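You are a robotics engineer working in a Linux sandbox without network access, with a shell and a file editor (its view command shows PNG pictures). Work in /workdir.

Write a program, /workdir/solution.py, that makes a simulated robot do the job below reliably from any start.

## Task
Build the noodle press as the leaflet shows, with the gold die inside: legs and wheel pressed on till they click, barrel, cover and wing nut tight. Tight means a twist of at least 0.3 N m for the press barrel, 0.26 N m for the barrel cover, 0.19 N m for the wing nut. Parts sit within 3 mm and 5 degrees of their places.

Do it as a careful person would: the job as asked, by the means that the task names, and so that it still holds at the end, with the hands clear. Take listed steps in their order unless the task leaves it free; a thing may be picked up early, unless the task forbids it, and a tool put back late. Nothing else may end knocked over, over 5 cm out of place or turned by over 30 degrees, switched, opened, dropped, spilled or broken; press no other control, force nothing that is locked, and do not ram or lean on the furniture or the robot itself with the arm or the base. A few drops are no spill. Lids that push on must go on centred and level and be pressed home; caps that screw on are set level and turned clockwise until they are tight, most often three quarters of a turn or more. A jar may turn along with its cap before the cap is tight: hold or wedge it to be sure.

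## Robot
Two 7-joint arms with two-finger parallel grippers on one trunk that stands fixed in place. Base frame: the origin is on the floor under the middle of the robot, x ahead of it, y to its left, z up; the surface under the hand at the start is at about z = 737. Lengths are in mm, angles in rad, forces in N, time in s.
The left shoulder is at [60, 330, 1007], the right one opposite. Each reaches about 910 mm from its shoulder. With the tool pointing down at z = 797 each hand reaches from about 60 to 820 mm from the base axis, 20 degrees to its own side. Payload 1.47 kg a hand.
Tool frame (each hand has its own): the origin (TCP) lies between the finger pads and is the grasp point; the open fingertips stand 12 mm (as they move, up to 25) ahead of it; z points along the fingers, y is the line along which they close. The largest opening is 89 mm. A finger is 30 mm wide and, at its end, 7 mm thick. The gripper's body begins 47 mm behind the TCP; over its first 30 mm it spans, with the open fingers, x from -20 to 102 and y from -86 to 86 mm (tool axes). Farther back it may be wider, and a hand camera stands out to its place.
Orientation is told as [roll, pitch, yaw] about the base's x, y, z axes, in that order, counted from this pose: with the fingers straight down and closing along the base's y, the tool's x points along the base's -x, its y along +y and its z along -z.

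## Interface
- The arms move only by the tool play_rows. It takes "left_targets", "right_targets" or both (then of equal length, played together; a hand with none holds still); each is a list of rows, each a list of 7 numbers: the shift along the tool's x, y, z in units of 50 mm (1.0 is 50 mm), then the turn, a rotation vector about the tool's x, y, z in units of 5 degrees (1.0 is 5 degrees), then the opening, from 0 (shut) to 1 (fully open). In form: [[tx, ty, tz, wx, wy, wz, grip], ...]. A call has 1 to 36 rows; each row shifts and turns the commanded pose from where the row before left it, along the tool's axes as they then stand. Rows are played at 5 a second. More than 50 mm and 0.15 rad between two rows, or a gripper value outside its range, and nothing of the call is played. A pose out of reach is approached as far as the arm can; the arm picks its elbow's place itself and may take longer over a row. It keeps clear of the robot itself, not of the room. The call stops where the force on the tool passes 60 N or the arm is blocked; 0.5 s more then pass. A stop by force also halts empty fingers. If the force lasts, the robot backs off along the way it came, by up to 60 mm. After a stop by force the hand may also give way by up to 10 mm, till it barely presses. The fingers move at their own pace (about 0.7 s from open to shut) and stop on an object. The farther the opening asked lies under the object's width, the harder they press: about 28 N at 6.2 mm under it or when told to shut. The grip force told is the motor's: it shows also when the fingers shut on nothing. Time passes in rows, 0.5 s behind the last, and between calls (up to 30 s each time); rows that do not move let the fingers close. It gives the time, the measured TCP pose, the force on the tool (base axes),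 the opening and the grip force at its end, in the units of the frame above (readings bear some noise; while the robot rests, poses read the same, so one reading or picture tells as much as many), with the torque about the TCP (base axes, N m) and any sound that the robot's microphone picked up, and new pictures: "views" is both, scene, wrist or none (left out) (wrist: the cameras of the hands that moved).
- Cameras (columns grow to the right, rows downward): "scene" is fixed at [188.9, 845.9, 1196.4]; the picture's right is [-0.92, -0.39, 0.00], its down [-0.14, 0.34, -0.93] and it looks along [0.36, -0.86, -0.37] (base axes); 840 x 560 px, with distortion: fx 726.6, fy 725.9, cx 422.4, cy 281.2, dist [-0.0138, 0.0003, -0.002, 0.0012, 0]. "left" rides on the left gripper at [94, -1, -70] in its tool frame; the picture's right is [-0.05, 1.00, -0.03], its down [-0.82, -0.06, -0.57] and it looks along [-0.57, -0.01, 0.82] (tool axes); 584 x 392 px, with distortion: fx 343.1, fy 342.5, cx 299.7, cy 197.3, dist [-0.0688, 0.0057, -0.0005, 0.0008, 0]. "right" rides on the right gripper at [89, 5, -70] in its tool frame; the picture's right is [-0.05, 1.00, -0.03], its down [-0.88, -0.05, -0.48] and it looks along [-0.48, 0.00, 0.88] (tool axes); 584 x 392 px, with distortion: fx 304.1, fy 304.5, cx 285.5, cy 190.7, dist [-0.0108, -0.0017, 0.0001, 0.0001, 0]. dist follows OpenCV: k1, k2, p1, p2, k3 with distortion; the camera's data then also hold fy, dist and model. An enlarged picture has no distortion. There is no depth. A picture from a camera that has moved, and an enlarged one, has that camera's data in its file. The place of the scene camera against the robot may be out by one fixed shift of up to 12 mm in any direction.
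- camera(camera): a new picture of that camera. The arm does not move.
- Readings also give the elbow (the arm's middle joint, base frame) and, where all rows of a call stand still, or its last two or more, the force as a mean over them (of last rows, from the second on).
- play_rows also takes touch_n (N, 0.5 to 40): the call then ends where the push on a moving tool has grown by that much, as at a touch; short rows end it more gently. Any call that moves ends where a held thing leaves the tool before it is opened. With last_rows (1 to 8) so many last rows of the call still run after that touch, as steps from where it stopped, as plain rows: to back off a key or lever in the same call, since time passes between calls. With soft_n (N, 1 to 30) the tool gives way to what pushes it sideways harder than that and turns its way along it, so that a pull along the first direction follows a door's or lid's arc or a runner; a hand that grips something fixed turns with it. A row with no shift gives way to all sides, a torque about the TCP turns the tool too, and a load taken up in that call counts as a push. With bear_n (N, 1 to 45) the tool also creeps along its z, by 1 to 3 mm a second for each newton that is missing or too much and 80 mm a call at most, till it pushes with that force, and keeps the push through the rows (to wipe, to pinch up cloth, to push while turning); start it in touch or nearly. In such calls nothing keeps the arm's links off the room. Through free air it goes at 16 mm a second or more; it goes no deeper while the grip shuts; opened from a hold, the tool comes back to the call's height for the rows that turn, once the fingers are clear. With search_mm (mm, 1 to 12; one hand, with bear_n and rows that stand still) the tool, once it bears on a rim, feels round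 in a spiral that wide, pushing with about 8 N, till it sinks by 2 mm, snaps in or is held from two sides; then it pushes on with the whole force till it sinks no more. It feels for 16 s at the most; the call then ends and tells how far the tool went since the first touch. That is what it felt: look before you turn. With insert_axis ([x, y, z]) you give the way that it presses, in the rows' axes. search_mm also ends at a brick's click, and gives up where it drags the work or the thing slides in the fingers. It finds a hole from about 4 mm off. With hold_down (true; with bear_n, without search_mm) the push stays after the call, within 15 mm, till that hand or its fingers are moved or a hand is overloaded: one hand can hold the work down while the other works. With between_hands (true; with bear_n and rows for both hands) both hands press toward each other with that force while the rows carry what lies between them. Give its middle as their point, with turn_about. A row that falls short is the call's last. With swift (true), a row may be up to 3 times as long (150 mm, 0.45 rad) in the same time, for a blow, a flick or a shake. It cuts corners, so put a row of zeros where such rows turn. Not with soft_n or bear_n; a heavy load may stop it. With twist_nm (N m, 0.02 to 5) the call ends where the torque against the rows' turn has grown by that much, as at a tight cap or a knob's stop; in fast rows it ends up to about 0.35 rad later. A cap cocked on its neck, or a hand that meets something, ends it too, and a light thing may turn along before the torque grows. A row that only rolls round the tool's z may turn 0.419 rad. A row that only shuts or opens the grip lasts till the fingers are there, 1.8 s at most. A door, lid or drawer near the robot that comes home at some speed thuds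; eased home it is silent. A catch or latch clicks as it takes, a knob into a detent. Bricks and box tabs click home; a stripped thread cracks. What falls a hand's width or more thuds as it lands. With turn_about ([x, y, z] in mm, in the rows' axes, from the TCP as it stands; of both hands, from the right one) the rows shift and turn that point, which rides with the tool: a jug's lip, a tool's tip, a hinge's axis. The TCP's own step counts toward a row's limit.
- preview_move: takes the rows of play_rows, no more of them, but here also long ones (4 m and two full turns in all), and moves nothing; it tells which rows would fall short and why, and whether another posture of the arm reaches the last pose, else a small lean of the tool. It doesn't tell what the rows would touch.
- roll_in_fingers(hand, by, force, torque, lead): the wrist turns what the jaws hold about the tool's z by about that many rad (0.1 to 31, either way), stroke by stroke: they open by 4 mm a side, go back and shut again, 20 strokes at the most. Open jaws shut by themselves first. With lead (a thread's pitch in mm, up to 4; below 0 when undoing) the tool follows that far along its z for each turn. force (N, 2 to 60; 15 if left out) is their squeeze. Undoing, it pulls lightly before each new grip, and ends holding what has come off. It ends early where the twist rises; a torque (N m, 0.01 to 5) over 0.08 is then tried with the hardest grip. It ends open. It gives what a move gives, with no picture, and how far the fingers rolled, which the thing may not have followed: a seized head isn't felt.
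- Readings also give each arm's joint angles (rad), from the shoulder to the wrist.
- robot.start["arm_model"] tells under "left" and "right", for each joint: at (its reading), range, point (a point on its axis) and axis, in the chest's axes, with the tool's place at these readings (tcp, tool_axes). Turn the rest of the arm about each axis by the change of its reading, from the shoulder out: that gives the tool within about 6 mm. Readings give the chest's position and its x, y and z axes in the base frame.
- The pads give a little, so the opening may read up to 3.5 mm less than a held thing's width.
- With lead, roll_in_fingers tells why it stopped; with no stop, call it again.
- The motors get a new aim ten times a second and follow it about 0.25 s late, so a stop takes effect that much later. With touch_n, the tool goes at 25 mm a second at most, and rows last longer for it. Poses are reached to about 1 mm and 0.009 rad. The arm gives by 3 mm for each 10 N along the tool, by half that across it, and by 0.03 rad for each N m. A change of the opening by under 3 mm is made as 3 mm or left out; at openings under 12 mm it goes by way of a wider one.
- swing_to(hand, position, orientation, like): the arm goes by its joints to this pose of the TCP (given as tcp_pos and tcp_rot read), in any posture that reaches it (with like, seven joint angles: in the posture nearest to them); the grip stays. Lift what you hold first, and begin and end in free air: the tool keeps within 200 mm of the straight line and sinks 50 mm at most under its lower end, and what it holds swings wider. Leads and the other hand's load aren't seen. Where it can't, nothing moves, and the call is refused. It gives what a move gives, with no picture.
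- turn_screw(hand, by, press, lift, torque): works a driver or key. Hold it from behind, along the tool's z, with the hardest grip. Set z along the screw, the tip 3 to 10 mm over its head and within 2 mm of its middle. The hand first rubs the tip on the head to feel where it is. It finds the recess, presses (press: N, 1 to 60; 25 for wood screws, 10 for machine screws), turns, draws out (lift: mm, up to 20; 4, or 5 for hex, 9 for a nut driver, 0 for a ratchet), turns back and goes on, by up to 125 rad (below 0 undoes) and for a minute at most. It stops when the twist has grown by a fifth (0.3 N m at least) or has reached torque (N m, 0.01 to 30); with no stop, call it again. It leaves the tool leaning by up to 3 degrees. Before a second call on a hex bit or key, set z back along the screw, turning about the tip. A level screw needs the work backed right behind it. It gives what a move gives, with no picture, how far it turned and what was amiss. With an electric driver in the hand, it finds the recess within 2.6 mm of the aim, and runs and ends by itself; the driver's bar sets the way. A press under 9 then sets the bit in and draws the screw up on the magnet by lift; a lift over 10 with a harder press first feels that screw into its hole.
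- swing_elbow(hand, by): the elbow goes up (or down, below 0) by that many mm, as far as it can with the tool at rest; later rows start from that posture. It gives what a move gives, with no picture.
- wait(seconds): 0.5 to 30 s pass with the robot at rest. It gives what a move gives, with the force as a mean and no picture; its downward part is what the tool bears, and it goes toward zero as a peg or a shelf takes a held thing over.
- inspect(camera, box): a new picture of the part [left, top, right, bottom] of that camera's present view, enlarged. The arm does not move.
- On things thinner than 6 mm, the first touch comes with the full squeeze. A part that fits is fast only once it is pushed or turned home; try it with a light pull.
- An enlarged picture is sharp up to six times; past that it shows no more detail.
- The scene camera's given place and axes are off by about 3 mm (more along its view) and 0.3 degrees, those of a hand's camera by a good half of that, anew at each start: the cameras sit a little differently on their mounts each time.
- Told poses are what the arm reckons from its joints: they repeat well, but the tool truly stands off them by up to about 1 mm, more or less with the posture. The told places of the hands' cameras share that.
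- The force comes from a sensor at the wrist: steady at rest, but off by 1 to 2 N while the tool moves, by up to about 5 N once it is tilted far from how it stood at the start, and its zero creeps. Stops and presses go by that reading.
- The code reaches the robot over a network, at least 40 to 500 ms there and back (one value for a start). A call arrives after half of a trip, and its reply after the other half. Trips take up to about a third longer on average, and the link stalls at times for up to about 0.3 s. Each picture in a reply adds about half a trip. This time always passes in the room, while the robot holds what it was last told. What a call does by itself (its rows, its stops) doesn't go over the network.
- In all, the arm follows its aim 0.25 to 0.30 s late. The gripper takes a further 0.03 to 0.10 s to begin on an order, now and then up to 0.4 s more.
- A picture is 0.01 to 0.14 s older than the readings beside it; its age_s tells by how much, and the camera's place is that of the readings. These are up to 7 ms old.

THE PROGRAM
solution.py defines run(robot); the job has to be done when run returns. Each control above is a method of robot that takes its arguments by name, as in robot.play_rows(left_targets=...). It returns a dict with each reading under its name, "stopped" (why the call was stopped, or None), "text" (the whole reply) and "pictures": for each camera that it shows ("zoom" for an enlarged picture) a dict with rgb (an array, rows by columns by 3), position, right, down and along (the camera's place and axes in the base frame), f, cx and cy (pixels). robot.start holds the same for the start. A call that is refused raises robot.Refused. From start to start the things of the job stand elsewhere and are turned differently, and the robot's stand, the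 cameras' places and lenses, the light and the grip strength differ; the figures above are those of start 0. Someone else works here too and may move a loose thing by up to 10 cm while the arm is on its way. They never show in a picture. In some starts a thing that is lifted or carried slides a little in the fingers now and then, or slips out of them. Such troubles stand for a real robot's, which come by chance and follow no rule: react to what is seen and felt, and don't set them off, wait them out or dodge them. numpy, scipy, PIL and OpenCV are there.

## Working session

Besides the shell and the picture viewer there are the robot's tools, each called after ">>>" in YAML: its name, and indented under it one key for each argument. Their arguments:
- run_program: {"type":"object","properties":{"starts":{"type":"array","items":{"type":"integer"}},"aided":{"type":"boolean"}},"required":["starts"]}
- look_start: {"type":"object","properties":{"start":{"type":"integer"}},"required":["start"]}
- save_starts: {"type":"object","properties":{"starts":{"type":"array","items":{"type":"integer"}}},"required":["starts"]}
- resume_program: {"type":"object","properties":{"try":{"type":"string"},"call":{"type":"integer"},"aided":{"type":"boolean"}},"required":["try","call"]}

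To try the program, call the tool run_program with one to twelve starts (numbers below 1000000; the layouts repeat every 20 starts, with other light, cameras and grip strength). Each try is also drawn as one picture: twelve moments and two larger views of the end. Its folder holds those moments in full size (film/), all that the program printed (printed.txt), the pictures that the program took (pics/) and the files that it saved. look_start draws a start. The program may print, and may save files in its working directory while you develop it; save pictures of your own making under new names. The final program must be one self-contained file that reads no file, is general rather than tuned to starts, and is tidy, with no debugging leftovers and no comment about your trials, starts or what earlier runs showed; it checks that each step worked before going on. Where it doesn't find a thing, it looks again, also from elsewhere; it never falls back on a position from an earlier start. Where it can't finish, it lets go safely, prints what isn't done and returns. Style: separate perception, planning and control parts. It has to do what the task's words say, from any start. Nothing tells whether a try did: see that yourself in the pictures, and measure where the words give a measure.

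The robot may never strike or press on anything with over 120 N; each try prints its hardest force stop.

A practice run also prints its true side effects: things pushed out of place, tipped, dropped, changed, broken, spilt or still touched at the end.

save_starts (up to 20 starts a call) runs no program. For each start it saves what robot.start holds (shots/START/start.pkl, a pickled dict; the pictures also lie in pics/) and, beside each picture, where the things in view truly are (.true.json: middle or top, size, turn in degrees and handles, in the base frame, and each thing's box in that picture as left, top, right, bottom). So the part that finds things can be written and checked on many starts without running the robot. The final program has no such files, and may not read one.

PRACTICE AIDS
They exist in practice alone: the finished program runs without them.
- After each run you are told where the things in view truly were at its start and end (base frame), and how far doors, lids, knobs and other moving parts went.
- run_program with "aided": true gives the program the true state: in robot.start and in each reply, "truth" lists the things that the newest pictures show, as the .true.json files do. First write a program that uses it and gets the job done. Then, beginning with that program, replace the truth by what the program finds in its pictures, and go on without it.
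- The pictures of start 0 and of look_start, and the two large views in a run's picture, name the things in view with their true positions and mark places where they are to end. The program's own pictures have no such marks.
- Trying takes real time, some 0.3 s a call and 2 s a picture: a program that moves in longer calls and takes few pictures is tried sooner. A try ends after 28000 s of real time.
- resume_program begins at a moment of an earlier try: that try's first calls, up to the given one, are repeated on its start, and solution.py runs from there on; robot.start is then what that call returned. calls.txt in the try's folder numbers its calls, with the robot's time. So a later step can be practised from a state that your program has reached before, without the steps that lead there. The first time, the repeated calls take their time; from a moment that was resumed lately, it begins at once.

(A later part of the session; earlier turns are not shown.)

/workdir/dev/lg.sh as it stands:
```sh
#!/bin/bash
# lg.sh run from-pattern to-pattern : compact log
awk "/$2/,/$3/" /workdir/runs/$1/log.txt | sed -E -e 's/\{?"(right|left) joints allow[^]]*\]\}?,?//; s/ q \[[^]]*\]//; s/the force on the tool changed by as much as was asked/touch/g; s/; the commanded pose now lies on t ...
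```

```bash
cd /workdir && dev/lg.sh 019_start50 'trial 0' 'zzz' | cut -c1-190
```

```text
== trial 0
  . 58 72.8 r 7 [526.8 -49.9 856.8] [0.005 0.004 -2.623] F [-0.4 -0.4 0.1] T [0.06 -0.06 0.00] w 88.7 0.0 
  . 60 76.5 r 14 [516.2 -58.7 855.5] [-0.002 -0.003 2.098] F [-0.6 0.1 0.0] T [-0.01 -0.08 0.00] w 88.7 0.0 
 recognise [59, 61] wing nut 0.83 [517.0 -51.0 751.9] t90.5 err[-0.0 0.0 -1.1] T90 guess [517.5 -49.4 751.9] [ 0.07 -0.81 -0.48]
 plan NONE
 relay left cost 6.9 lean -180 x -0 bite 6.8 arc 0 w 20.2
  . 62 81.3 r 14 [310.4 -428.3 1087.1] [0.000 -0.003 3.140] F [-0.2 -0.2 0.3] T [0.03 -0.02 0.00] w 88.7 0.1 
  . 63 83.8 swin r 1 [310.5 -429.7 1087.0] [0.002 0.002 3.142] F [-0.1 -0.2 0.3] T [0.04 -0.02 0.00] w 88.7 0.1 
  . 64 88.6 l 20 [515.8 -51.2 824.7] [0.004 -0.002 1.703] F [0.0 0.1 0.4] T [-0.02 0.01 0.00] w 30.0 0.1 
 track 65 nut 0.86 [517.1 -51.7 752.6] t90.6 err[0.1 -0.7 -0.4] T90 moved [0.1 -0.8 -0.1]
  . 66 89.7 l 1 [516.8 -51.5 819.3] [-0.007 0.000 1.712] F [0.1 0.3 0.2] T [-0.04 0.02 0.00] w 30.0 0.0 
  . 67 92.3 l 10 touch_n=6 [517.0 -51.6 772.8] [0.002 0.000 1.703] F [0.2 0.1 0.6] T [-0.03 0.03 0.01] w 30.0 0.0 
  . 68 94.0 l 8 touch_n=2 [517.0 -51.4 770.6] [0.002 -0.002 1.703] F [0.0 0.3 0.9] T [-0.02 0.03 0.01] w 30.0 0.1 ST 5 : touch",  }
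  . 69 95.1 l 1 [517.3 -51.3 770.9] [0.000 0.000 1.703] F [0.5 0.3 1.3] T [-0.01 -0.02 0.01] w 19.9 27.7 
  . 70 96.6 l 4 [517.1 -51.2 792.1] [0.002 -0.002 1.703] F [0.3 0.2 0.1] T [-0.04 0.05 0.00] w 19.9 27.9 
  . 71 98.7 l 7 [570.8 -83.2 806.0] [-0.007 0.002 1.704] F [0.1 0.1 0.0] T [-0.01 0.02 0.01] w 19.9 28.1 
  . 72 102.6 l 15 touch_n=3 [570.4 -83.5 770.7] [-0.005 0.002 1.703] F [0.2 0.3 0.6] T [-0.03 0.05 0.01] w 20.3 28.1 ST 15 : touch",  }
  . 73 103.7 l 1 [570.4 -83.5 770.7] [-0.005 0.002 1.703] F [0.2 0.1 0.4] T [-0.01 0.03 0.01] w 31.5 0.0 
  . 74 105.8 l 7 [570.3 -82.8 835.7] [-0.005 0.002 1.703] F [0.0 0.3 0.2] T [-0.04 0.01 0.00] w 31.5 0.0 
  . 75 110.2 l 18 [307.4 428.7 1085.5] [0.002 0.004 -3.142] F [0.3 0.1 0.2] T [-0.01 0.05 0.01] w 31.5 0.0 
  . 76 114.2 r 16 [580.0 -83.0 855.5] [0.000 -0.004 -2.360] F [0.1 0.2 0.3] T [-0.04 0.01 0.00] w 88.7 0.0 
  . 78 117.9 r 14 [571.5 -93.1 856.3] [-0.002 -0.002 2.361] F [-0.3 0.0 0.2] T [0.00 -0.04 0.00] w 88.7 0.2 
 recognise [77, 79] wing nut 0.85 [570.6 -83.6 752.1] t90.5 err[-0.4 0.4 -0.9] T90 guess [570.5 -83.9 752.4] [ 0.07 -0.79 -0.44]
  . 80 122.6 r 14 [309.2 -428.0 1085.4] [0.004 0.000 3.140] F [-0.4 -0.3 -0.2] T [0.04 -0.06 0.00] w 88.7 0.1 
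  . 81 124.6 swin r 1 [309.9 -429.6 1086.7] [0.004 0.000 3.140] F [0.0 -0.3 0.5] T [0.04 0.00 0.00] w 88.7 0.1 
  . 82 129.3 l 20 [593.5 -79.0 834.9] [0.002 0.000 -2.988] F [0.1 0.2 0.5] T [-0.03 0.03 0.00] w 31.5 0.1 
 track 83 nut 0.82 [570.0 -84.6 751.8] t90.3 err[-1.0 -0.6 -1.2] T90 moved [-0.6 -0.9 -1.0]
  . 84 130.7 l 1 [593.2 -78.9 834.8] [0.002 0.000 -2.988] F [0.1 0.1 0.4] T [-0.02 0.02 0.00] w 21.7 0.0 
  . 85 132.7 l 7 [585.9 -84.1 789.7] [0.000 -0.002 -2.988] F [0.1 0.1 0.3] T [-0.01 0.02 0.00] w 21.7 0.1 
  . 86 133.8 l 2 [584.7 -84.0 789.8] [0.002 0.000 -2.988] F [0.2 0.2 0.4] T [-0.03 0.04 0.01] w 21.7 0.1 
  . 87 134.8 l 2 [585.9 -85.1 789.0] [0.002 -0.002 -2.988] F [0.1 0.4 0.3] T [-0.06 0.03 0.01] w 21.7 0.1 
  . 88 135.9 l 2 [584.7 -83.9 790.1] [0.002 -0.002 -2.988] F [0.2 0.3 0.1] T [-0.05 0.03 0.01] w 21.7 0.1 
  . 89 139.1 l 21 touch_n=2 [589.0 -81.3 779.9] [0.000 -0.002 -2.988] F [0.1 0.2 0.6] T [-0.02 0.01 0.00] w 21.7 0.1 ST 13 : touch",  }
  . 90 141.2 l 7 [589.0 -81.6 784.4] [0.002 0.000 -2.988] F [0.1 0.3 0.3] T [-0.04 0.02 0.01] w 21.7 0.0 
  . 91 143.2 l 7 [589.0 -81.6 849.4] [0.002 0.000 -2.988] F [0.2 0.2 0.3] T [-0.03 0.04 0.01] w 21.7 0.0 
  . 92 148.3 l 18 [313.8 429.2 1089.8] [-0.010 -0.002 3.138] F [0.0 0.2 0.3] T [-0.04 0.01 0.00] w 21.7 0.2 
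  . 93 152.2 r 16 [582.3 -79.9 855.9] [-0.002 0.000 -2.356] F [-0.8 -0.2 0.3] T [0.02 -0.12 0.00] w 88.7 0.0 
  . 95 155.9 r 14 [573.9 -90.2 855.8] [0.000 -0.002 2.360] F [-0.5 -0.1 0.3] T [0.02 -0.08 0.00] w 88.7 0.1 
 recognise [94, 96] wing nut 0.85 [570.6 -83.6 752.1] t90.6 err[-0.4 0.4 -0.9] T90 guess [573.0 -81.5 751.8] [ 0.07 -0.78 -0.44]
 plan NONE
!! SETBACK no hand can get at it
== trial 1
  . 97 158.6 r 3 [571.7 -92.9 856.3] [-0.005 0.005 2.351] F [-0.2 -0.3 0.2] T [0.04 -0.03 0.00] w 88.7 0.0 
  . 99 162.3 r 14 [579.4 -82.1 856.2] [-0.002 -0.005 -2.358] F [-0.3 -0.4 0.1] T [0.05 -0.05 0.00] w 88.7 0.1 
 recognise [98, 100] wing nut 0.87 [570.6 -83.5 751.6] t90.5 err[-0.4 0.5 -1.4] T90 guess [570.6 -83.6 752.8] [ 0.07 -0.79 -0.44]
 plan NONE
 relay left cost 6.7 lean -180 x -0 bite 6.8 arc 0 w 20.2
  . 101 167.2 r 14 [311.0 -429.7 1086.9] [-0.005 0.002 -3.138] F [-0.3 -0.2 0.5] T [0.03 -0.05 0.00] w 88.7 0.0 
  . 102 172.7 l 20 [569.2 -85.1 827.8] [0.000 0.005 1.696] F [0.0 0.3 0.2] T [-0.06 0.00 0.01] w 30.8 0.1 
 track 103 nut 0.88 [570.9 -84.2 753.1] t90.6 err[-0.1 -0.2 0.1] T90 moved [0.3 -0.7 0.3]
  . 104 174.0 l 2 [570.3 -84.0 819.1] [-0.002 -0.003 1.705] F [0.0 0.2 0.1] T [-0.02 0.00 0.00] w 30.8 0.1 
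  . 105 176.5 l 9 touch_n=6 [570.2 -84.3 774.0] [0.000 0.000 1.698] F [0.0 0.3 0.3] T [-0.05 0.02 0.01] w 30.8 0.0 
  . 106 178.5 l 8 touch_n=2 [570.5 -84.2 770.0] [0.000 0.000 1.698] F [-0.1 0.4 0.7] T [-0.06 0.02 0.01] w 30.8 0.1 ST 7 : touch",  }
  . 107 179.5 l 1 [570.6 -84.2 770.3] [0.000 0.000 1.698] F [0.3 0.4 0.9] T [-0.05 -0.01 0.01] w 19.9 28.3 
  . 108 181.0 l 4 [570.5 -83.9 791.7] [0.000 0.000 1.698] F [-0.4 0.3 -0.2] T [-0.04 -0.04 0.00] w 19.9 28.7 
  . 109 182.5 l 4 [570.1 -83.4 806.4] [-0.009 0.004 1.698] F [0.1 0.2 0.1] T [-0.03 0.01 0.01] w 19.9 28.0 
  . 110 186.7 l 15 touch_n=3 [570.4 -83.1 770.6] [-0.009 0.002 1.698] F [0.0 0.2 0.7] T [-0.04 0.00 0.01] w 19.9 28.0 ST 15 : touch",  }
  . 111 187.8 l 1 [570.4 -83.1 770.5] [-0.009 0.002 1.698] F [-0.1 0.4 0.3] T [-0.05 -0.01 0.01] w 30.8 0.1 
  . 112 189.9 l 7 [570.0 -82.9 835.6] [-0.009 0.004 1.698] F [0.0 0.3 0.2] T [-0.04 0.01 0.00] w 30.8 0.1 
  . 113 194.4 l 18 [309.1 428.6 1088.5] [-0.004 -0.002 -3.135] F [0.2 0.3 0.2] T [-0.03 0.03 0.01] w 30.8 0.0 
  . 114 199.1 r 16 [578.4 -81.9 856.7] [0.002 -0.003 -2.358] F [-0.4 0.2 0.0] T [-0.03 -0.07 -0.01] w 88.7 0.2 
  . 116 203.0 r 14 [571.5 -93.0 857.1] [-0.005 -0.002 2.360] F [-0.5 -0.3 0.4] T [0.05 -0.08 -0.01] w 88.7 0.0 
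 recognise [115, 117] wing nut 0.86 [570.8 -82.2 752.1] t90.5 err[-0.2 -0.2 -0.9] T90 guess [570.6 -83.2 753.4] [ 0.08 -0.78 -0.45]
  . 118 207.0 r 14 [308.9 -429.8 1088.5] [-0.002 0.000 -3.140] F [-0.7 -0.3 0.2] T [0.07 -0.09 0.01] w 88.7 0.1 
  . 119 208.3 swin r 1 [310.1 -429.8 1087.1] [-0.002 -0.003 -3.140] F [-0.9 -0.4 0.0] T [0.07 -0.14 -0.01] w 88.7 0.0 
  . 120 213.1 l 20 [591.3 -80.5 836.5] [-0.002 0.004 -3.005] F [-0.1 0.2 0.4] T [-0.02 -0.01 0.01] w 30.8 0.0 
 track 121 nut 0.81 [570.7 -83.4 752.2] t90.2 err[-0.3 -1.4 -0.8] T90 moved [-0.1 -1.1 -0.5]
  . 122 214.4 l 1 [591.3 -80.4 836.5] [-0.002 0.002 -3.005] F [0.0 0.2 0.3] T [-0.03 0.00 0.01] w 21.7 0.0 
  . 123 216.4 l 7 [585.3 -83.5 789.8] [0.005 0.000 -3.005] F [-0.1 0.4 0.3] T [-0.05 -0.01 0.01] w 21.7 0.2 
  . 124 217.6 l 2 [586.0 -83.7 789.8] [0.005 0.000 -3.005] F [-0.2 0.3 0.4] T [-0.06 -0.02 0.01] w 21.7 0.0 
  . 125 221.2 l 21 touch_n=2 [590.9 -80.3 778.1] [0.005 0.000 -3.004] F [0.2 0.6 0.9] T [-0.04 -0.03 0.00] w 21.7 0.5 ST 15 : touch",  }
  . 126 223.3 l 7 [590.4 -80.5 782.1] [0.005 0.000 -3.005] F [-0.2 0.2 0.3] T [-0.05 -0.03 0.01] w 21.7 0.1 
  . 127 225.3 l 7 [591.0 -80.0 847.4] [0.005 0.000 -3.005] F [-0.1 0.3 0.2] T [-0.05 -0.01 0.00] w 21.7 0.2 
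  . 128 229.6 l 18 [311.1 430.4 1088.4] [0.002 -0.002 3.142] F [-0.2 0.6 0.5] T [-0.09 -0.03 0.01] w 21.7 0.0 
  . 129 233.6 r 16 [582.1 -78.9 854.0] [0.004 -0.001 -2.353] F [-0.4 0.2 0.5] T [-0.03 -0.06 -0.01] w 88.7 0.0 
  . 131 237.3 r 14 [574.5 -88.7 855.8] [0.000 -0.004 2.353] F [-0.8 -0.1 0.0] T [0.01 -0.13 -0.01] w 88.7 0.0 
 recognise [130, 132] wing nut 0.81 [573.7 -79.2 752.3] t117.2 err[-0.3 0.8 0.3] T119 guess [573.2 -80.1 751.8] [ 0.04 -0.78 -0.29]
 plan left cost 13.9 lean 118 x -0 bite 3.5 arc 0
  . 133 241.7 r 14 [309.5 -430.9 1086.5] [-0.003 0.000 3.138] F [-0.5 -0.3 0.9] T [0.04 -0.07 -0.01] w 88.7 0.1 
  . 134 243.0 swin r 1 [310.0 -430.0 1086.4] [-0.002 0.003 3.140] F [-0.3 0.0 0.3] T [0.00 -0.04 -0.01] w 88.7 0.1 
  . 135 247.9 l 21 [577.2 -78.8 824.3] [-0.016 0.014 -3.025] F [0.1 0.2 0.3] T [-0.04 0.02 0.01] w 46.7 0.1 
 track 136 nut 0.85 [573.9 -80.3 751.8] t117.4 err[-0.1 -0.3 -0.2] T119 moved [0.1 -1.1 -0.6]
  . 137 249.0 l 1 [577.2 -80.6 818.4] [-0.016 0.014 -3.023] F [0.0 0.2 0.3] T [-0.04 0.00 0.01] w 46.7 0.1 
  . 138 251.6 l 10 touch_n=6 [577.2 -79.8 772.7] [-0.007 0.012 -3.032] F [0.1 0.2 0.3] T [-0.03 0.02 0.01] w 46.7 0.1 
  . 139 253.6 l 8 touch_n=2 [578.2 -80.4 769.2] [-0.007 0.012 -3.032] F [0.2 0.5 0.7] T [-0.04 0.05 0.00] w 46.7 0.1 ST 7 : touch",  }
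  . 140 255.2 l 1 [578.0 -80.0 770.0] [-0.002 0.014 -3.032] F [1.7 -0.2 2.6] T [-0.04 -0.02 0.01] w 37.2 27.5 
  . 141 256.6 l 4 [578.1 -80.1 790.7] [-0.003 0.012 -3.032] F [0.2 0.2 0.0] T [-0.03 0.04 0.01] w 37.2 27.4 
 track 142 nut 0.83 [572.3 -80.4 771.7] t118.7 err[-1.7 -1.4 -0.3] T118 moved [-1.6 0.1 -0.7]
  . 143 259.1 l 8 [568.5 -81.0 803.1] [0.005 0.469 -3.026] F [0.0 -0.1 0.1] T [0.03 0.03 0.03] w 37.2 27.2 
  . 144 262.7 l 15 touch_n=3 [569.6 -81.6 773.9] [0.005 0.469 -3.028] F [0.0 0.0 0.6] T [0.02 0.05 0.01] w 37.2 27.6 ST 14 : touch",  }
  . 145 263.7 l 1 [569.3 -81.4 773.8] [0.005 0.469 -3.028] F [0.1 0.0 0.3] T [0.02 0.03 0.02] w 48.1 0.0 
  . 146 265.8 l 7 [539.9 -84.7 831.3] [0.005 0.469 -3.028] F [0.1 0.0 0.2] T [0.02 0.02 0.02] w 48.1 0.0 
== trial 2
  . 147 270.9 l 18 [312.5 429.8 1088.7] [0.000 -0.003 3.142] F [0.0 0.1 0.3] T [-0.03 0.00 0.01] w 48.1 0.1 
  . 148 273.1 swin l 1 [310.0 429.6 1086.7] [-0.004 0.003 3.142] F [0.3 0.2 0.1] T [-0.03 0.04 0.01] w 48.1 0.1 
  . 149 277.0 r 16 [581.8 -80.1 857.8] [0.000 0.001 -2.362] F [-0.4 0.0 0.6] T [0.01 -0.07 -0.02] w 88.7 0.0 
  . 151 280.7 r 14 [573.9 -90.2 858.7] [-0.004 0.000 2.361] F [-0.6 0.1 -0.2] T [-0.02 -0.10 -0.02] w 88.7 0.0 
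 recognise [150, 152] wing nut 0.82 [579.4 -79.7 753.4] t115.6 err[0.4 0.3 1.4] T119 guess [572.7 -81.0 754.3] [ 0.05 -0.79 -0.36]
 plan left cost 12.6 lean 118 x 0 bite 3.5 arc 0
 relay left cost 4.7 lean 116 x 4 bite 3.7 arc 0 w 35.7
  . 153 286.2 r 14 [310.5 -429.5 1087.3] [0.000 0.002 3.138] F [-0.9 0.4 0.5] T [-0.06 -0.14 -0.02] w 88.7 0.1 
  . 154 287.5 swin r 1 [310.0 -430.5 1087.1] [0.002 -0.002 3.137] F [-0.4 -0.4 0.4] T [0.06 -0.06 -0.02] w 88.7 0.1 
  . 155 292.4 l 21 [578.4 -81.4 828.9] [0.005 -0.003 -3.073] F [0.2 0.1 -0.1] T [-0.02 0.03 0.01] w 44.8 0.1 
 track 156 nut 0.79 [579.0 -80.6 752.9] t115.8 err[0.0 -0.6 0.9] T119 moved [-0.4 -0.8 -0.6]
  . 157 293.7 l 2 [579.0 -80.1 819.3] [0.005 -0.003 -3.073] F [0.3 0.1 0.2] T [-0.02 0.05 0.02] w 44.8 0.0 
  . 158 296.4 l 10 touch_n=6 [579.3 -80.6 774.6] [-0.002 0.000 -3.073] F [0.1 0.0 0.6] T [0.00 0.03 0.02] w 44.8 0.0 
  . 159 298.7 l 8 touch_n=2 [579.5 -81.0 768.9] [-0.002 0.000 -3.073] F [0.3 0.1 0.6] T [0.00 0.05 0.01] w 44.8 0.1 ST 8 : touch",  }
  . 160 300.3 l 1 [579.5 -80.8 769.8] [0.000 0.000 -3.067] F [-0.1 0.1 2.9] T [0.01 0.05 0.01] w 37.2 27.7 
  . 161 301.9 l 4 [579.3 -80.4 791.0] [0.000 0.002 -3.067] F [0.1 0.1 0.2] T [-0.02 0.03 0.01] w 4.8 3.4 {'stopped': 'stopped in row 4 : the held thing left the tool; the commanded pose is n
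!! SETBACK it slipped out of the fingers
  . 162 303.4 l 4 [579.2 -80.8 804.8] [0.000 0.002 -3.067] F [0.3 0.0 0.2] T [0.00 0.05 0.01] w 0.0 21.5 
!! SETBACK it slipped out of the fingers
  . 163 304.4 l 1 [579.2 -80.7 804.8] [0.000 0.002 -3.067] F [0.2 0.0 0.3] T [0.00 0.04 0.00] w 10.8 0.1 
  . 164 306.6 l 7 [579.8 -81.1 869.7] [0.000 0.002 -3.067] F [0.2 0.1 0.2] T [-0.03 0.04 0.01] w 10.8 0.0 
== trial 3
  . 165 311.7 l 18 [311.3 430.3 1087.7] [0.002 -0.007 -3.139] F [0.2 0.1 0.2] T [-0.01 0.03 0.01] w 10.8 0.0 
  . 166 315.6 r 16 [588.2 -79.0 855.4] [0.003 0.000 -2.360] F [-0.5 -0.4 0.3] T [0.05 -0.08 -0.02] w 88.7 0.1 
  . 168 319.3 r 14 [580.1 -90.5 855.7] [0.002 -0.004 2.360] F [-0.3 -0.2 0.3] T [0.02 -0.04 -0.02] w 88.7 0.0 
 recognise [167, 169] wing nut 0.88 [576.4 -76.4 751.8] t90.4 err[-0.6 0.6 -1.2] T90 guess [578.8 -80.8 752.0] [ 0.07 -0.78 -0.52]
 plan NONE
 relay left cost 6.7 lean -180 x 0 bite 6.8 arc 0 w 20.2
  . 170 325.3 r 14 [308.7 -429.0 1086.2] [0.000 0.001 3.138] F [-0.1 0.2 0.7] T [-0.02 -0.03 -0.01] w 88.7 0.2 
  . 171 327.4 swin r 1 [309.5 -430.3 1087.2] [0.000 0.001 3.138] F [-0.1 -0.5 0.6] T [0.07 -0.02 -0.02] w 88.7 0.1 
  . 172 332.1 l 20 [575.1 -77.0 826.0] [0.000 -0.005 1.611] F [0.1 -0.1 0.2] T [0.01 0.02 0.01] w 30.0 0.0 
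 track 173 nut 0.88 [576.4 -76.3 751.3] t90.1 err[-0.6 0.7 -1.7] T90 moved [-0.1 0.2 -1.5]
  . 174 334.1 l 2 [575.9 -76.1 817.0] [0.000 0.005 1.611] F [0.1 0.2 0.2] T [-0.03 0.02 0.01] w 30.0 0.0 
  . 175 336.6 l 9 touch_n=6 [576.4 -76.4 773.0] [0.000 -0.003 1.620] F [0.0 0.0 0.3] T [0.00 0.01 0.01] w 30.0 0.1 
  . 176 338.2 l 8 touch_n=2 [576.3 -76.5 770.2] [0.000 -0.003 1.620] F [-0.2 0.1 0.8] T [0.00 0.01 0.01] w 30.0 0.1 ST 5 : touch",  }
  . 177 339.3 l 1 [576.2 -76.6 770.5] [0.000 -0.003 1.620] F [-0.2 -0.2 0.9] T [0.00 0.03 0.01] w 20.3 27.8 
  . 178 341.1 l 4 [576.1 -76.7 792.3] [0.000 -0.003 1.620] F [0.0 0.0 0.2] T [0.00 0.01 0.00] w 0.0 22.5 {'stopped': 'stopped in row 4 : the held thing left the tool; the commanded pose is n
!! SETBACK it slipped out of the fingers
  . 179 342.1 l 1 [576.1 -76.6 792.1] [0.000 -0.003 1.620] F [0.1 0.1 0.1] T [-0.02 0.02 0.00] w 10.8 0.0 
  . 180 344.2 l 7 [576.1 -76.8 857.7] [0.000 -0.003 1.620] F [-0.1 0.1 0.2] T [-0.02 0.00 0.01] w 10.8 0.1 
```

```bash
cd /workdir && cat src/24_search.py src/26_scene.py
```

```text
def showing(views, thing):
    """The views in which a good part of the thing lies."""
    return [v for v in views if v.shows(v.project(thing.corners[::5])).mean() > 0.15]


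def exposure(thing, view, others):
    """The share of a thing's edges that the view shows past the other things and the fingers."""
    shown = thing.edges(view.camera.p, [*others, *view.fingers], 400)[0]
    return view.shows(view.project(thing.point(shown))).sum() / len(thing.edges(view.camera.p, most=400)[0])


def agreement(thing, view, tolerance):
    """The share of a thing's edges that lie within about tolerance mm of a like edge in the view."""
    pixels, normals = view.trace(thing, *thing.edges(view.camera.p, most=150))
    return view.support(pixels, normals, tolerance * view.pixels_per_mm(thing.middle)).mean()


def covered(view, things, margin):
    """A mask of the pixels within margin of these things; of those that others may lie on, only the edges count."""
    mask = np.zeros(view.size[::-1], np.uint8)
    for thing in things:
        if thing.shape in (BASE, PLATE, BOWL):
            points, tangents = thing.edges(view.camera.p)
            ends = np.stack([points + way * thing.shape.step * tangents for way in (-0.6, 0.6)], 1)
            cv2.polylines(mask, list(np.clip(view.project(thing.point(ends)), -3e4, 3e4).astype(np.int32)), False, 1, 2)
        else:
            outline = cv2.convexHull(np.clip(view.project(thing.corners), -3e4, 3e4).astype(np.int32))
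            cv2.fillConvexPoly(mask, outline, 1)
    return cv2.dilate(mask, np.ones((2 * margin + 1,) * 2)) > 0


def colour(thing, views, others=()):
    """Logarithms of a thing's red to green, its blue to green and its brightness, against what lies around it."""
    contrasts = []
    for view in showing(views, thing):
        reach = 1.5 * thing.extent * view.pixels_per_mm(thing.middle)
        pixels = np.rint(view.project(thing.middle) + square_grid(reach, reach / 16)).astype(int)
        pixels = pixels[view.shows(pixels)]
        pixels = pixels[~covered(view, [*others, *view.fingers], 1)[pixels[:, 1], pixels[:, 0]]]
        on = thing.hides(view.camera.p + 2000 * view.ray(pixels), view.camera.p)
        if on.sum() > 8 and (~on).sum() > 8:
            tones = np.log(view.rgb[pixels[:, 1], pixels[:, 0]] + 8.0) @ TONES
            contrasts.append(tones[on] - np.median(tones[~on], 0))
    return np.median(np.vstack(contrasts), 0) if contrasts else None


def free_edges(view, height, region, known, cell):
    """Slopes, directions and lengths of the view's edges that lie in the region and on no known thing."""
    places, normals, strengths = view.edgels
    ground = view.on_level(places, height)
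    columns, rows = np.clip(np.rint(places).astype(int), 0, view.size - 1).T
    drawn = np.zeros(view.size[::-1], np.uint8)
    drawn[rows, columns] = strengths > 0.7
    _, chains, stats, _ = cv2.connectedComponentsWithStats(drawn)
    long = (stats[chains[rows, columns], cv2.CC_STAT_AREA] >= 8) & (strengths > 0.7)
    chosen = np.nonzero(long & region(ground, 30) & ~covered(view, [*known, *view.fingers], 4)[rows, columns])[0]
    if len(chosen) < 40:
        return None
    pixel = view.camera.local(ground)[:, 2] / view.f
    thin = max(1, int(1.3 * cell / np.median(pixel[chosen])))
    angles = heading(normals.T) % np.pi
    chosen = chosen[::thin][np.argsort(angles[chosen[::thin]])]
    rays = view.ray(places[chosen])
    return (np.tile((rays[:, :2] / rays[:, 2:]).T, 3), np.concatenate([angles[chosen] + k * np.pi for k in (-1, 0, 1)]),
            np.tile((pixel * thin)[chosen], 3))


def vote(view, thing, edges, cell, count):
    """The thing at its likeliest level shifts: each edge in the view votes with each like edge of the thing."""
    slopes, angles, lengths = edges
    eye = view.camera.p
    centred = thing.shifted(eye + np.r_[slopes.mean(1), 1] * (thing.middle - eye)[2] - thing.middle)
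    points, tangents = centred.edges(eye, most=110)
    own_angles = heading(view.trace(centred, points, tangents)[1].T) % np.pi
    first, last = np.searchsorted(angles, [own_angles - 0.2, own_angles + 0.2])
    own = np.repeat(np.arange(len(points)), last - first)
    if len(own) == 0:
        return []
    seen = np.arange(len(own)) + (last - np.cumsum(last - first))[own]
    offsets = (thing.point(points) - eye).T / cell
    cells = [np.rint(slopes[k][seen] * offsets[2][own] - offsets[k][own]).astype(int) for k in (0, 1)]
    corner = np.array([c.min() - 5 for c in cells])
    size = np.array([c.max() + 6 for c in cells]) - corner
    tally = np.bincount((cells[0] - corner[0]) * size[1] + cells[1] - corner[1], lengths[seen], size.prod())
    tally = tally.reshape(size).astype(np.float32) / (len(points) * cell)
    tally = cv2.GaussianBlur(tally, (0, 0), 0.8) - 0.7 * cv2.blur(tally, (9, 9))
    found = []
    for _ in range(count):
        _, top, _, peak = cv2.minMaxLoc(tally)
        found.append(replace(thing.shifted([*(cell * (corner + peak[::-1])), 0]), score=top))
        cv2.circle(tally, peak, int(thing.shape.radius / cell), 0, -1)
    return found


def rests(shape, tier):
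    """Turns in which a shape may rest: standing (tier 0), lying or leaning (1), propped on an edge (2), anyhow (3)."""
    def round_about(step, period=2 * np.pi):
        return [turn(Z * a) for a in np.arange(0, max(period, 0.01) - 1e-6, step)]

    step = min(15 * DEG, 7 / shape.extent)
    standing = round_about(step, 0 if shape is WHEEL else shape.period)
    if tier == 0:
        return standing
    if tier == 3:
        return [a @ turn(Y * tilt) @ s for tilt in np.arange(36, 181 if shape.lying else 90, 24) * DEG
                for a in round_about(24 * DEG) for s in round_about(30 * DEG, shape.period)]
    if shape.lying is None:
        return [a @ turn(X * tier * 13 * DEG) @ a.T @ s for a in round_about(np.pi / 3 / tier) for s in standing]
    slopes = [0 * X] if tier == 1 else np.array([Y, -Y]) * 6.5 / shape.extent
    if shape is NUT:
        slopes = [0.3 * X, -0.3 * X, (TIPPED - NUT.lying) * Y] if tier == 1 else [0 * X, *slopes]
    return [a @ turn(slope) @ turn(Y * shape.lying) for a in round_about(step) for slope in slopes]


def apart(a, b):
    """Whether two things are far enough from each other to be two."""
    return norm((a.middle - b.middle)[:2]) > 0.6 * (a.shape.radius + b.shape.radius) * a.scale


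def proposals(models, views, region, known, count):
    """The likeliest places of any of the models, each with the view that suggests it."""
    cell = np.clip(models[0].extent / 25, 1.2, 4.0)
    found = []
    for view in views:
        edges = free_edges(view, models[0].middle[2], region, known, cell)
        if edges:
            found += [(thing, view) for model in models for thing in vote(view, model, edges, cell, count)]
    found = sorted((f for f in found if region(f[0].middle, 0)), key=lambda f: -f[0].score)[:50 * count]
    chosen = []
    for thing, view in sorted(found, key=lambda f: -f[0].score * agreement(f[0], f[1], 0.7 * cell) ** 2):
        if sum(not apart(thing, other) for other, _ in chosen) < 2:
            chosen.append((thing, view))
    return chosen[:2 * count]


def best_spin(thing, view):
    spins = [thing.at(thing.pose @ spun(a)) for a in np.arange(0, thing.shape.period, 4 * DEG)]
    return max(spins, key=lambda spin: agreement(spin, view, 1.0))


def confirm(guess, source, views, known):
    """A proposal moved along its line of sight to where all the views agree, and fitted to them."""
    sight = (guess.middle - source.camera.p) / (guess.middle - source.camera.p)[2]
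    views = showing(views, guess)
    rises = np.arange(-14, 20, 2.0)
    merit = -1e-3 * np.abs(rises)
    for view in views:
        points, tangents = guess.edges(view.camera.p, [*known, *view.fingers])
        pixels = view.project(guess.point(points) + rises[:, None, None] * sight)
        merit += view.support(pixels, view.trace(guess, points, tangents)[1], view.pixels_per_mm(guess.middle)).sum(1)
    thing = guess.shifted(rises[merit.argmax()] * sight)
    if thing.shape is WHEEL:
        thing = best_spin(thing, source)
    for coarse in (1.5, 0.8):
        thing = fit(thing, views, loose(thing, 3, 0.1), 3, known, slack=0.8, coarse=coarse)
        if thing.score < 0.3:
            break
    return thing


def track(guesses, view, spread, others, reach=6.0):
    """The best fit, in one near view, of any of the guesses."""
    best = replace(guesses[0], score=0.0)
    for guess in guesses:
        best = max(best, fit(guess, [view], spread, reach, others, slack=0.02), key=lambda thing: thing.score)
        if best.score > 0.62:
            break
    return best


def track_held(guess, view, tool, opening):
    """Where a held thing is, which may have slid down or swung in the fingers. The ring is squeezed oval there."""
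    if guess.shape is RING:
        squash = 1 - opening / grip_width(guess)
        oval = replace(guess, pose=guess.pose @ spun(heading(tool.R[:, 0] @ guess.pose.R)),
                       scale=guess.scale * np.array([1 + squash, 1 - squash, 1]))
        return replace(track([oval], view, freedom((3, 0.3, 0.3), 0, axes=tool.R), ()), scale=guess.scale)
    pad = tool((0, 0, 15))
    guesses = [guess.at(guess.pose.turned(turn(swing * tool.R[:, 1]), pad).shifted(-slide * Z))
               for slide, swing in ((0, 0), (10, 0), (20, 0), (0, 0.2), (0, -0.2), (0, 0.4), (0, -0.4))]
    spread = freedom((4, 1, 4), (0.04, 0.1, 0.04), 0.08 * bool(guess.shape.period), axes=tool.R, axis=guess.pose.axis)
    return track(guesses, view, spread, ())


def rescaled(thing, scale):
    return moved(thing, np.r_[np.zeros(6), scale / thing.scale - 1])


def fit_base(guess, views, coarse, rise=6.0):
    """The base, which is level, with its size fitted too."""
    return fit(guess, showing(views, guess), freedom((6, 6, rise), 0, 0.03, 0.03), 3 * coarse, slack=0.8, coarse=coarse)


def find_base(views, surface):
    """The base, seen from afar on a surface of about this height, or None."""
    models = [Thing(BASE, spun(a).shifted((surface + 25) * Z), 1.15) for a in np.arange(0, 2 * np.pi, 6 * DEG)]
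    found = [(fit(guess, [view], freedom((8, 8, 0.1), 0, 0.06, 0.04), 0, coarse=4), view)
             for guess, view in proposals(models, views, lambda p, margin: norm(p[..., :2], axis=-1) < 900, (), 4)]
    base, source = max(found, key=lambda pair: pair[0].score, default=(None, None))
    if base is None or base.score < 0.48:
        return None
    sight = base.middle - source.camera.p
    along = [moved(base, np.r_[k * sight, 0, 0, 0, k]) for k in np.arange(-0.06, 0.061, 0.005)]
    return max(along, key=lambda b: sum(agreement(b, view, 2.0) for view in views) - abs(b.scale - 1.15))


def vicinity(thing, reach):
    """A region for the middles of things near this one; their edges, which are asked for with a margin, lie wider."""
    def region(points, margin):
        return norm((points - thing.middle)[..., :2], axis=-1) < reach + thing.extent * (margin > 0) + margin
    return region


class Scene:
    """What is known of the work place: the base, which tells where its board lies, and the parts."""
    BY_SIZE = (PLATE, WHEEL, BARREL, BOWL, COVER, PISTON, RING, DIE, LEG, WASHER, NUT)
    CLEAR, DOUBTFUL = 0.55, 0.3

    def __init__(self, base):
        self.things = {"base": base}

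    @property
    def base(self):
        return self.things["base"]

    def others(self, name):
        return [thing for key, thing in self.things.items() if key != name]

    def in_area(self, points, margin):
        """Which points lie on the board or near it."""
        flat, (low, high) = self.base.pose.local(points)[..., :2], BOARD[:, :2] * self.base.scale
        return ((flat > low - 90 - margin) & (flat < high + 70 + margin)).all(-1)

    def ground(self, points):
        """The heights of base, board or table under points, where these lie well within their edges."""
        local = self.base.pose.local(points) / self.base.scale
        heights = np.full(len(local), BOARD[0, 2])
        for low, high in (BOARD, BASE_BLOCK):
            heights[((local > low + 3) & (local < high - 3))[:, :2].all(1)] = high[2]
        return self.base.pose.p[2] + self.base.scale * heights

    def above_ground(self, thing):
        """The thing, raised if it seems to be sunk into what it lies on."""
        return thing.shifted(Z * np.clip((self.ground(thing.corners) - thing.corners[:, 2]).max(), 0, 6))

    def fallen(self, thing):
        """The thing as it would lie if it fell straight down."""
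        fall = (thing.corners[:, 2] - self.ground(thing.corners)).min()
        return thing.shifted(-fall * Z)

    def merit(self, name, thing, views):
        """A sighting's score, less what speaks against it: its colour, its height, or another part in its place.

        Colours are known against the board, so there is leeway where something else lies round the thing.
        """
        others = self.others(name)
        if not all(apart(thing, other) for other in others if other.shape is thing.shape):
            return 0.0
        hue = colour(thing, views, others)
        around = self.ground(thing.middle + 1.2 * thing.extent * np.array([X, -X, Y, -Y]))
        leeway = 0.0 if np.allclose(around, self.base.point(BOARD[1])[2]) else 0.4
        limits = STEPS[name].hue if hue is not None else ()
        off_colour = sum(max(0.0, sign * (limit - hue[k]) - leeway) for k, sign, limit in limits)
        sunk = self.base.point(BOARD[0])[2] - 6 - thing.corners[:, 2].min()
        return thing.score - 0.02 * max(0.0, sunk) - 1.2 * off_colour

    def sightings(self, shape, tier, views, region, height, others, count):
        """Fits of a shape to whatever looks like it in the region, on ground of about this height."""
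        models = [Thing(shape, Pose(R=R), self.base.scale) for R in rests(shape, tier)]
        models = [model.shifted(Z * (height - model.corners[:, 2].min())) for model in models]
        return [confirm(guess, view, views, others) for guess, view in proposals(models, views, region, others, count)]

    def identify(self, names, views):
        """Enters those of the parts that show clearly in the views; gives the doubtful sightings, likeliest first."""
        doubtful, floors = [], [(self.in_area, self.base.point(BOARD[1])[2])]
        if "collar plate" in self.things and self.is_seated(STEPS["collar plate"]):
            plate = self.things["collar plate"]
            floors.append((vicinity(plate, plate.extent), plate.middle[2]))
        for tier, shape, floor in itertools.product(range(4), self.BY_SIZE, floors):
            wanted = [name for name in names if STEPS[name].shape is shape and name not in self.things]
            if not wanted:
                continue
            found = self.sightings(shape, tier, views, *floor, self.others(None), len(wanted) + 7)
            rated = [(self.merit(name, thing, views), name, thing) for thing in found for name in wanted]
            for merit, name, thing in sorted(rated, key=lambda entry: -entry[0]):
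                if name not in self.things and merit > self.CLEAR and self.merit(name, thing, views) > self.CLEAR:
                    self.things[name] = thing
                elif merit > self.DOUBTFUL:
                    doubtful.append((merit, name, thing))
        return [entry[1:] for entry in sorted(doubtful, key=lambda entry: -entry[0]) if entry[1] not in self.things]

    def recognise(self, name, guess, views):
        """The part as near views show it at about the guessed place, or None."""
        others, height = self.others(name), guess.corners[:, 2].min()
        found = [confirm(guess, views[0], views, others)]
        for tier, enough in enumerate((0.7, 0.7, 0.7, 0.6)):
            if max(self.merit(name, thing, views) for thing in found) < enough:
                found += self.sightings(guess.shape, tier, views, vicinity(guess, 30), height, others, 2)
        best = max(found, key=lambda thing: self.merit(name, thing, views))
        return best if self.merit(name, best, views) > 0.47 else None

    def seat(self, step):
        """The part as it is to sit on the parts under it."""
        under, guide = self.things[step.on[0]], self.things[step.on[-1]]
        place = under.point(step.seat) + (guide.middle - under.middle) * (1, 1, 0)
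        return Thing(step.shape, Pose(place, self.base.pose.R), self.base.scale)

    def is_seated(self, step):
        thing, seat = self.things[step.name], self.seat(step)
        off = thing.middle - seat.middle
        askew = abs(wrap(heading(seat.pose.R.T @ thing.pose.R[:, 0]), PLATE.period)) if thing.shape is PLATE else 0
        return (norm(off[:2]) < 2.8 and -5 - step.travel * thing.scale < off[2] < step.slack + 1
                and max(thing.tilt, askew) < 4 * DEG)

    def is_screwed_down(self, step):
        thing = self.things[step.name]
        return (self.seat(step).middle - thing.middle)[2] > 0.5 * step.travel * thing.scale
```

```bash
cd /workdir && cat dev/plan.py dev/plannut.py dev/lib.py dev/sub.py dev/reid.py
```

```text
from lib import *
SC=pickle.load(open('dev/scales.pkl','rb')); TT=pickle.load(open('dev/truths.pkl','rb'))
def scene(s):
    f=f'dev/scenefix{s}.pkl'
    if os.path.exists(f):
        sc=Scene(None); sc.things={n:unpack(e) for n,e in pickle.load(open(f,'rb')).items() if 'peg' not in n}; return sc
    E=pickle.load(open(f'dev/scene{s}.pkl','rb')); T=TT[s]
    b=rescaled(unpack(E['base']),SC[s]); floor=[t for t in T if t['name']=='press piston'][0]['foot_top_z'][0]
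    sc=Scene(b.shifted(Z*(floor+11.7*SC[s]-b.pose.p[2])))
    V,_=surveyviews(s); legs=[t for t in T if 'leg' in t['name']]
    for n,st in STEPS.items():
        t=rescaled(unpack(E.get(n) or E['?'+n]),SC[s]); k=legs.pop() if 'leg' in n else nearest_truth(n,t,T)[0]; t=t.shifted(k['centre']-t.middle)
        if k['tilt']==0: t=t.upright()
        if k['name'] in V: t=sc.recognise(n,t,V[k['name']]) or t
        sc.things[n]=t
    if 'wing nut' in V: sc.note_peg(t,V['wing nut'])
    pickle.dump({n:(t.shape.name,t.pose.p,t.pose.R,t.scale,t.score) for n,t in [*sc.things.items(),*[('peg',p) for p in sc.stands]]},open(f,'wb')); return sc
def tell(g,t):
    if not g.hand: return 'NONE'
    h=t.pose.inverse()@g.pick; q=g.pick.local(t.point(Z*(GRIPS[t.shape].low+GRIPS[t.shape].high)/2))
    return '%s%.0f L%.0f x%.0f b%.0f'%(g.hand[0],g.cost,np.arctan2(h.R[2,0],-h.R[2,2])/DEG,q[0],fingertip(g.width)-q[2])+(' arc%.0f'%(g.arc/DEG) if g.arc else '')
if __name__=='__main__':
  for s in map(int,sys.argv[1:]):
   try:
    sc=scene(s); P=Planner(pickle.load(open(f'shots/{s}/start.pkl','rb'))); P.scene=sc; t0=time.time(); out=[]
    for n,st in STEPS.items():
        sc.things[n]=t=sc.above_ground(sc.things[n]); g=P.transfer(st,[]); (g.cost>7.5 or t.tilt>.15) and out.append(n+' t%.0f '%(t.tilt/DEG)+tell(g,t))
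        if g.cost>16: g=P.relay(n,[]); out.append('RELAY %s %.0f w%.0f'%(g.hand,g.cost,g.width))
        sc.things[n]=t=sc.seat(st)
        if st.twist:
            g,b=P.team(st); g.cost>4.5 and out.append('T '+tell(g,t)); sc.things[n]=t.shifted(-7*Z)
            if b: out.append('B '+tell(b,t)[:8]+(' h%.0f'%(heading(b.pick.axis)/DEG) if b.hand else ''))
    print(s,round(time.time()-t0),'; '.join(out).replace(' L0','').replace(' L-0','').replace(' x0','').replace(' x-0','').replace(' t0',''),flush=True)
   except Exception: import traceback; print(s,traceback.format_exc()[-400:])
from plan import *
for s in map(int,sys.argv[1:]):
    sc=scene(s); P=Planner(pickle.load(open(f'shots/{s}/start.pkl','rb'))); P.scene=sc; n='wing nut'
    for k,st in STEPS.items():
        if k!=n: sc.things[k]=sc.seat(st).shifted(-7*Z*bool(st.twist))
    t=sc.things[n]; out=['t%.0f'%(t.tilt/DEG)]
    if needs_tipping(t):
        r=wrap(heading(t.pose.R[2]),np.pi); out.append('r%.0f'%(r/DEG))
        if abs(r)<.2: t=t.at(t.pose@spun(r-17*DEG))
    sc.things[n]=t=sc.above_ground(t); g=P.transfer(st,[]); out.append(tell(g,t))
    if g.cost>20:
        g=P.relay(n,[]); out.append('RELAY %s %.0f w%.0f'%(g.hand,g.cost,g.width))
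        if g.hand:
            tp=g.pick(Z*fingertip(g.width)); out.append('tips %.1f'%(tp[2]-sc.ground([tp])[0]))
            t=t.at(g.place@g.pick.inverse()@t.pose); out.append(str(np.round(sc.base.pose.local(t.middle)[:2]/t.scale)))
        if needs_tipping(t): out.append('tip c%.1f'%P.tipping(t)[0].cost if sc.things.__setitem__(n,t) is None else ''); t=tipped(t); out.append('low %.1f'%(t.corners[:,2]-sc.ground(t.corners)).min())
        sc.things[n]=t=sc.fallen(t); out.append(tell(P.transfer(st,[]),t))
    print(s,*out,flush=True)
import glob,pickle,sys,time,json,os
sys.path.insert(0,'/workdir/dev')
from mont import mont
from truths import truth
for _f in sorted(glob.glob('/workdir/src/*.py')): exec(compile(open(_f).read(),_f,'exec'))
np.set_printoptions(precision=2,suppress=True,linewidth=170)
def campose(p):
    u,_,v=np.linalg.svd(np.c_[p['right'],p['down'],p['along']]); return Pose(np.array(p['position'],float),u@v)
def draw(view,things,others=(),k=1,crop=None,shift=False):
    im=cv2.resize(view.rgb,None,fx=k,fy=k,interpolation=cv2.INTER_CUBIC)
    for t in things:
        P,T=t.edges(view.camera.p,[*[o for o in others if o is not t],*view.fingers])
        if not len(P): continue
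        u,n=view.trace(t,P,T)
        if shift: u=u+view.best_shift(u,n,6)
        o,w=view.match(u,n); z=view.pixels_per_mm(t.middle)
        for a,b,c in zip(u,o,w):
            if abs(a).max()<5000: cv2.circle(im,tuple(np.rint((a+.5)*k-.5).astype(int).tolist()),1 if k>1 else 0,(0,255,0) if c>0 and abs(b)<max(1,.3*z) else (255,0,255),-1)
    if crop:
        c=view.project(things[0].middle)*k; r=things[0].extent*view.pixels_per_mm(things[0].middle)*k*1.15
        M=np.array([[1,0,r-c[0]],[0,1,r-c[1]]])*crop/2/r; im=cv2.warpAffine(im,M,(crop,crop),flags=cv2.INTER_AREA)
    return im
def logviews(run,tag,cal=None):
    L=pickle.load(open(f'/workdir/runs/{run}/log.pkl','rb')); cal=cal or pickle.load(open('/workdir/dev/cal7.pkl','rb'))
    return [View(p,campose(p)@Pose(cal[h][:3],turn(cal[h][3:]))) for t,h,p,_ in L if t==tag]
def section(v,t,r,h0,h1,res):
    ex=unit(np.cross(t.middle-v.camera.p,t.pose.axis)); xs=np.arange(-r,r,res); hs=np.arange(h1,h0,-res)
    P=t.pose.p+t.scale*(xs[None,:,None]*ex+hs[:,None,None]*t.pose.axis); u=v.project(P).astype(np.float32)
    im=cv2.remap(v.rgb,u[...,0],u[...,1],cv2.INTER_CUBIC); im=(255*(im/255.)**.75).astype(np.uint8)
    for s in t.shape.solids:
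        if isinstance(s,Lathe):
            for a,b in s.profile:
                for sg in(-1,1): cv2.circle(im,(int((sg*a+r)/res+.5),int((h1-b)/res+.5)),1,(0,255,0),-1)
    return im
def xray(t,V,r0,r1,h0,h1,res=.15):
    rs=np.arange(r0,r1,res); hs=np.arange(h1,h0,-res); a=np.linspace(0,2*np.pi,72,endpoint=False); M=0
    for v in V:
        P,T=t.edges(v.camera.p); u,n=v.trace(t,P,T)
        tt=fit(t,[v],freedom([1,1,.01],0,axes=turn_onto(Z,unit(t.middle-v.camera.p))),reach=1.5,slack=.01)
        Rr,H,A=np.meshgrid(rs,hs,a); P=np.c_[(Rr*np.cos(A)).ravel(),(Rr*np.sin(A)).ravel(),H.ravel()]; T=np.c_[-np.sin(A).ravel(),np.cos(A).ravel(),0*H.ravel()]
        u,n=v.trace(tt,P,T); M=M+v.support(u,n,.9).reshape(Rr.shape).mean(2)/len(V)
    M=ndimage.gaussian_filter(M,.7); pk=np.argwhere((M==ndimage.maximum_filter(M,(7,5)))&(M>.27)); pk=sorted(pk.tolist(),key=lambda q:-M[q[0],q[1]])[:12]
    return ' '.join('(%.1f,%.1f):%.2f'%(rs[j],hs[i],M[i,j]) for i,j in pk)
def survey(s):
    d=pickle.load(open(glob.glob(f'/workdir/runs/01[123]_start{s}/survey.pkl')[0],'rb'))
    for e in d['log']: e[2]['rgb']=cv2.imdecode(e[2].pop('png'),1)
    return d
def surveyviews(s,cal=True):
    d=survey(s); st=d['start']; V={}
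    for h in HANDS:
        cam=HandCamera(st['pictures'][h],Pose(np.array(st[h+'_tcp_pos']),Rotation.from_euler('xyz',st[h+'_tcp_rot']).as_matrix()@DOWN))
        E=[e for e in d['log'] if e[0]=='finger' and e[1]==h]
        if cal: assert cam.calibrate([cam.view(e[2],Pose(*e[3]),e[4]) for e in E],Pose(*E[0][3]),E[0][4])
        for e in d['log']:
            if e[1]==h: V.setdefault(e[0],[]).append(cam.view(e[2],Pose(*e[3]),e[4]))
        p=dict(st['pictures'][h]); K=np.array([[p['f'],0,p['cx']-.5],[0,p['fy'],p['cy']-.5],[0,0,1]]); K2=K.copy(); K2[1,1]=p['f']
        p['rgb']=cv2.undistort(p['rgb'],K,np.array(p['dist']),None,K2)
        V.setdefault('start',[]).append(cam.view(p,Pose(np.array(st[h+'_tcp_pos']),Rotation.from_euler('xyz',st[h+'_tcp_rot']).as_matrix()@DOWN),88.8))
    return V,d['truth']
def rims(obs,tol=.3):
    """obs: (view, thing, others) with the thing laid on that view; prints per rim dr, dh and support"""
    S=obs[0][1].shape; G={}
    for v,t,oth in obs:
        eye=t.pose.local(v.camera.p)/t.scale; lines=[]
        for i,so in enumerate(S.solids):
            if isinstance(so,Lathe):
                for rim,(P,T) in zip(so.rims,so.creases(S.step)): lines.append(((i,)+tuple(map(float,rim)),P,T,np.cross(T,Z),Z))
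                for P,T in so.outlines(eye,S.step): q=P-so.at; lines.append(((i,round(float(norm(q[:,:2],axis=1).mean()),2),'side%.0f'%q[:,2].mean()),P,T,unit(q*[1,1,0]),0*Z))
            else:
                ax=so.frame.axis
                for P,T in so.creases(S.step):
                    q=so.frame.local(P); hole=np.ptp(T,axis=0).max()>1; nm='hole%.0f'%(np.ptp(q[:,0])/2) if hole else 'edge%.0f'%(heading(T[0]@so.frame.R)/DEG) if len(P)>3 else 'corner'
                    lines.append(((min(i,2) if S is WHEEL else min(i,1) if S is NUT else i,nm,round(float(q[0,2]),2)),P,T,np.cross(T,ax),ax))
        for key,P,T,out,ax in lines:
            W=t.point(P); k=np.ones(len(P),bool)
            for o in(t,*oth,*v.fingers): k&=~o.hides(W,v.camera.p)
            u,n=v.trace(t,P,T); k&=v.shows(u)
            if k.sum()<1: continue
            z=v.pixels_per_mm(t.middle); o,w=v.match(u[k],n[k]); w=w*np.exp(-.5*(o/max(.8,tol*z))**2); g=pixel_gradients(v,W[k],n[k])@t.pose.R*t.scale
            G.setdefault(key,[]).append(np.c_[(g*out[k]).sum(1)/z,g@ax/z,o/z,w])
    for key,rows in G.items():
        r=np.vstack(rows); w=r[:,3]
        if len(r)<5*len(obs): continue
        x=np.linalg.solve(r[:,:2].T@(r[:,:2]*w[:,None])+np.eye(2)*.02*w.sum()+1e-6*np.eye(2),r[:,:2].T@(w*r[:,2]))
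        print('%s %+.2f %+.2f s%.2f n%d;'%(','.join(map(str,key)),*x,w.mean(),len(r)/len(obs)),end=' ')
    print()
def laid(t,v,oth=()): return fit(t,[v],freedom([2,2,.01],0,axes=turn_onto(Z,unit(t.middle-v.camera.p))),reach=1,others=oth,slack=.01)
def nearest_truth(n,t,T):
    key=n.split()[0] if 'die' in n or 'leg' in n else {'barrel':'press barrel'}.get(n,n)
    c=[k for k in T if key in k['name']]
    if not c: return None,999,0
    k=min(c,key=lambda k:norm(k['centre']-t.middle)); return k,norm(k['centre']-t.middle),t.tilt/DEG-k['tilt']
def unpack(e): return Thing(globals()[e[0].upper()],Pose(e[1],e[2]),e[3],e[4])
def events(run):
    f=open(glob.glob(f'/workdir/runs/{run}'+('' if 'start' in run else '*')+'/events.pkl')[0],'rb'); E=[]
    while True:
        try: E.append(pickle.load(f))
        except EOFError: return E
_PM={}
def eview(run,v):
    d=glob.glob(f'/workdir/runs/{run}' if 'start' in run else f'/workdir/runs/{run}*')[0]
    if d not in _PM:
        ids=[int(l.split()[0]) for l in open(d+'/calls.txt') if 'inspect' in l]
        fs=sorted(glob.glob(d+'/pics/*_zoom.png'),key=lambda f:int(os.path.basename(f).split('_')[0])); _PM[d]=dict(zip(ids,fs))
    rgb=cv2.imread(_PM[d][v['id']])[...,::-1].copy()
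    w=View(dict(rgb=rgb,f=v['f'],cx=v['c'][0],cy=v['c'][1]),Pose(*v['cam']),[unpack(f) for f in v['fingers']]); w.id=v['id']; return w
def sub(f,a,b,n=1):
    import glob
    f=f if '/' in f else glob.glob(f'/workdir/src/{f}*.py')[0]
    s=open(f).read(); assert s.count(a)==n,(f,a,s.count(a)); open(f,'w').write(s.replace(a,b))
def between(f,a,b,new):
    """replace from the start of a up to (not including) b"""
    import glob
    f=f if '/' in f else glob.glob(f'/workdir/src/{f}*.py')[0]
    s=open(f).read(); assert s.count(a)==1,(f,a,s.count(a)); i=s.index(a); j=s.index(b,i+len(a)) if b else len(s)
    open(f,'w').write(s[:i]+new+s[j:])
"""reid.py run... : redo the first identify offline"""
from lib import *
for run in sys.argv[1:]:
    run=os.path.basename(run)
    try: E=events(run); e=[e for e in E if e['kind']=='identify'][0]
    except Exception: continue
    V=[eview(run,v) for v in e['views']]; sc=Scene(unpack(e['scene']['base'])); t0=time.time()
    d=sc.identify(list(STEPS),V)
    ref=[x for x in E if 'scene' in x and len(x['scene'])>10][:1]; ref={k:unpack(t) for k,t in ref[0]['scene'].items()} if ref else {}
    odd=[n for n,t in sc.things.items() if n in ref and min(norm(t.middle-r.middle) for k,r in ref.items() if k[:3]==n[:3])>8]
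    print(run[:3]+run[9:],'%ds'%(time.time()-t0),[n for n in STEPS if n not in sc.things] or '',odd or '',*['%s %.2f'%(n[:4],t.score) for n,t in sc.things.items() if t.score<.62 and n!='base'],end=' | ',flush=True)
```

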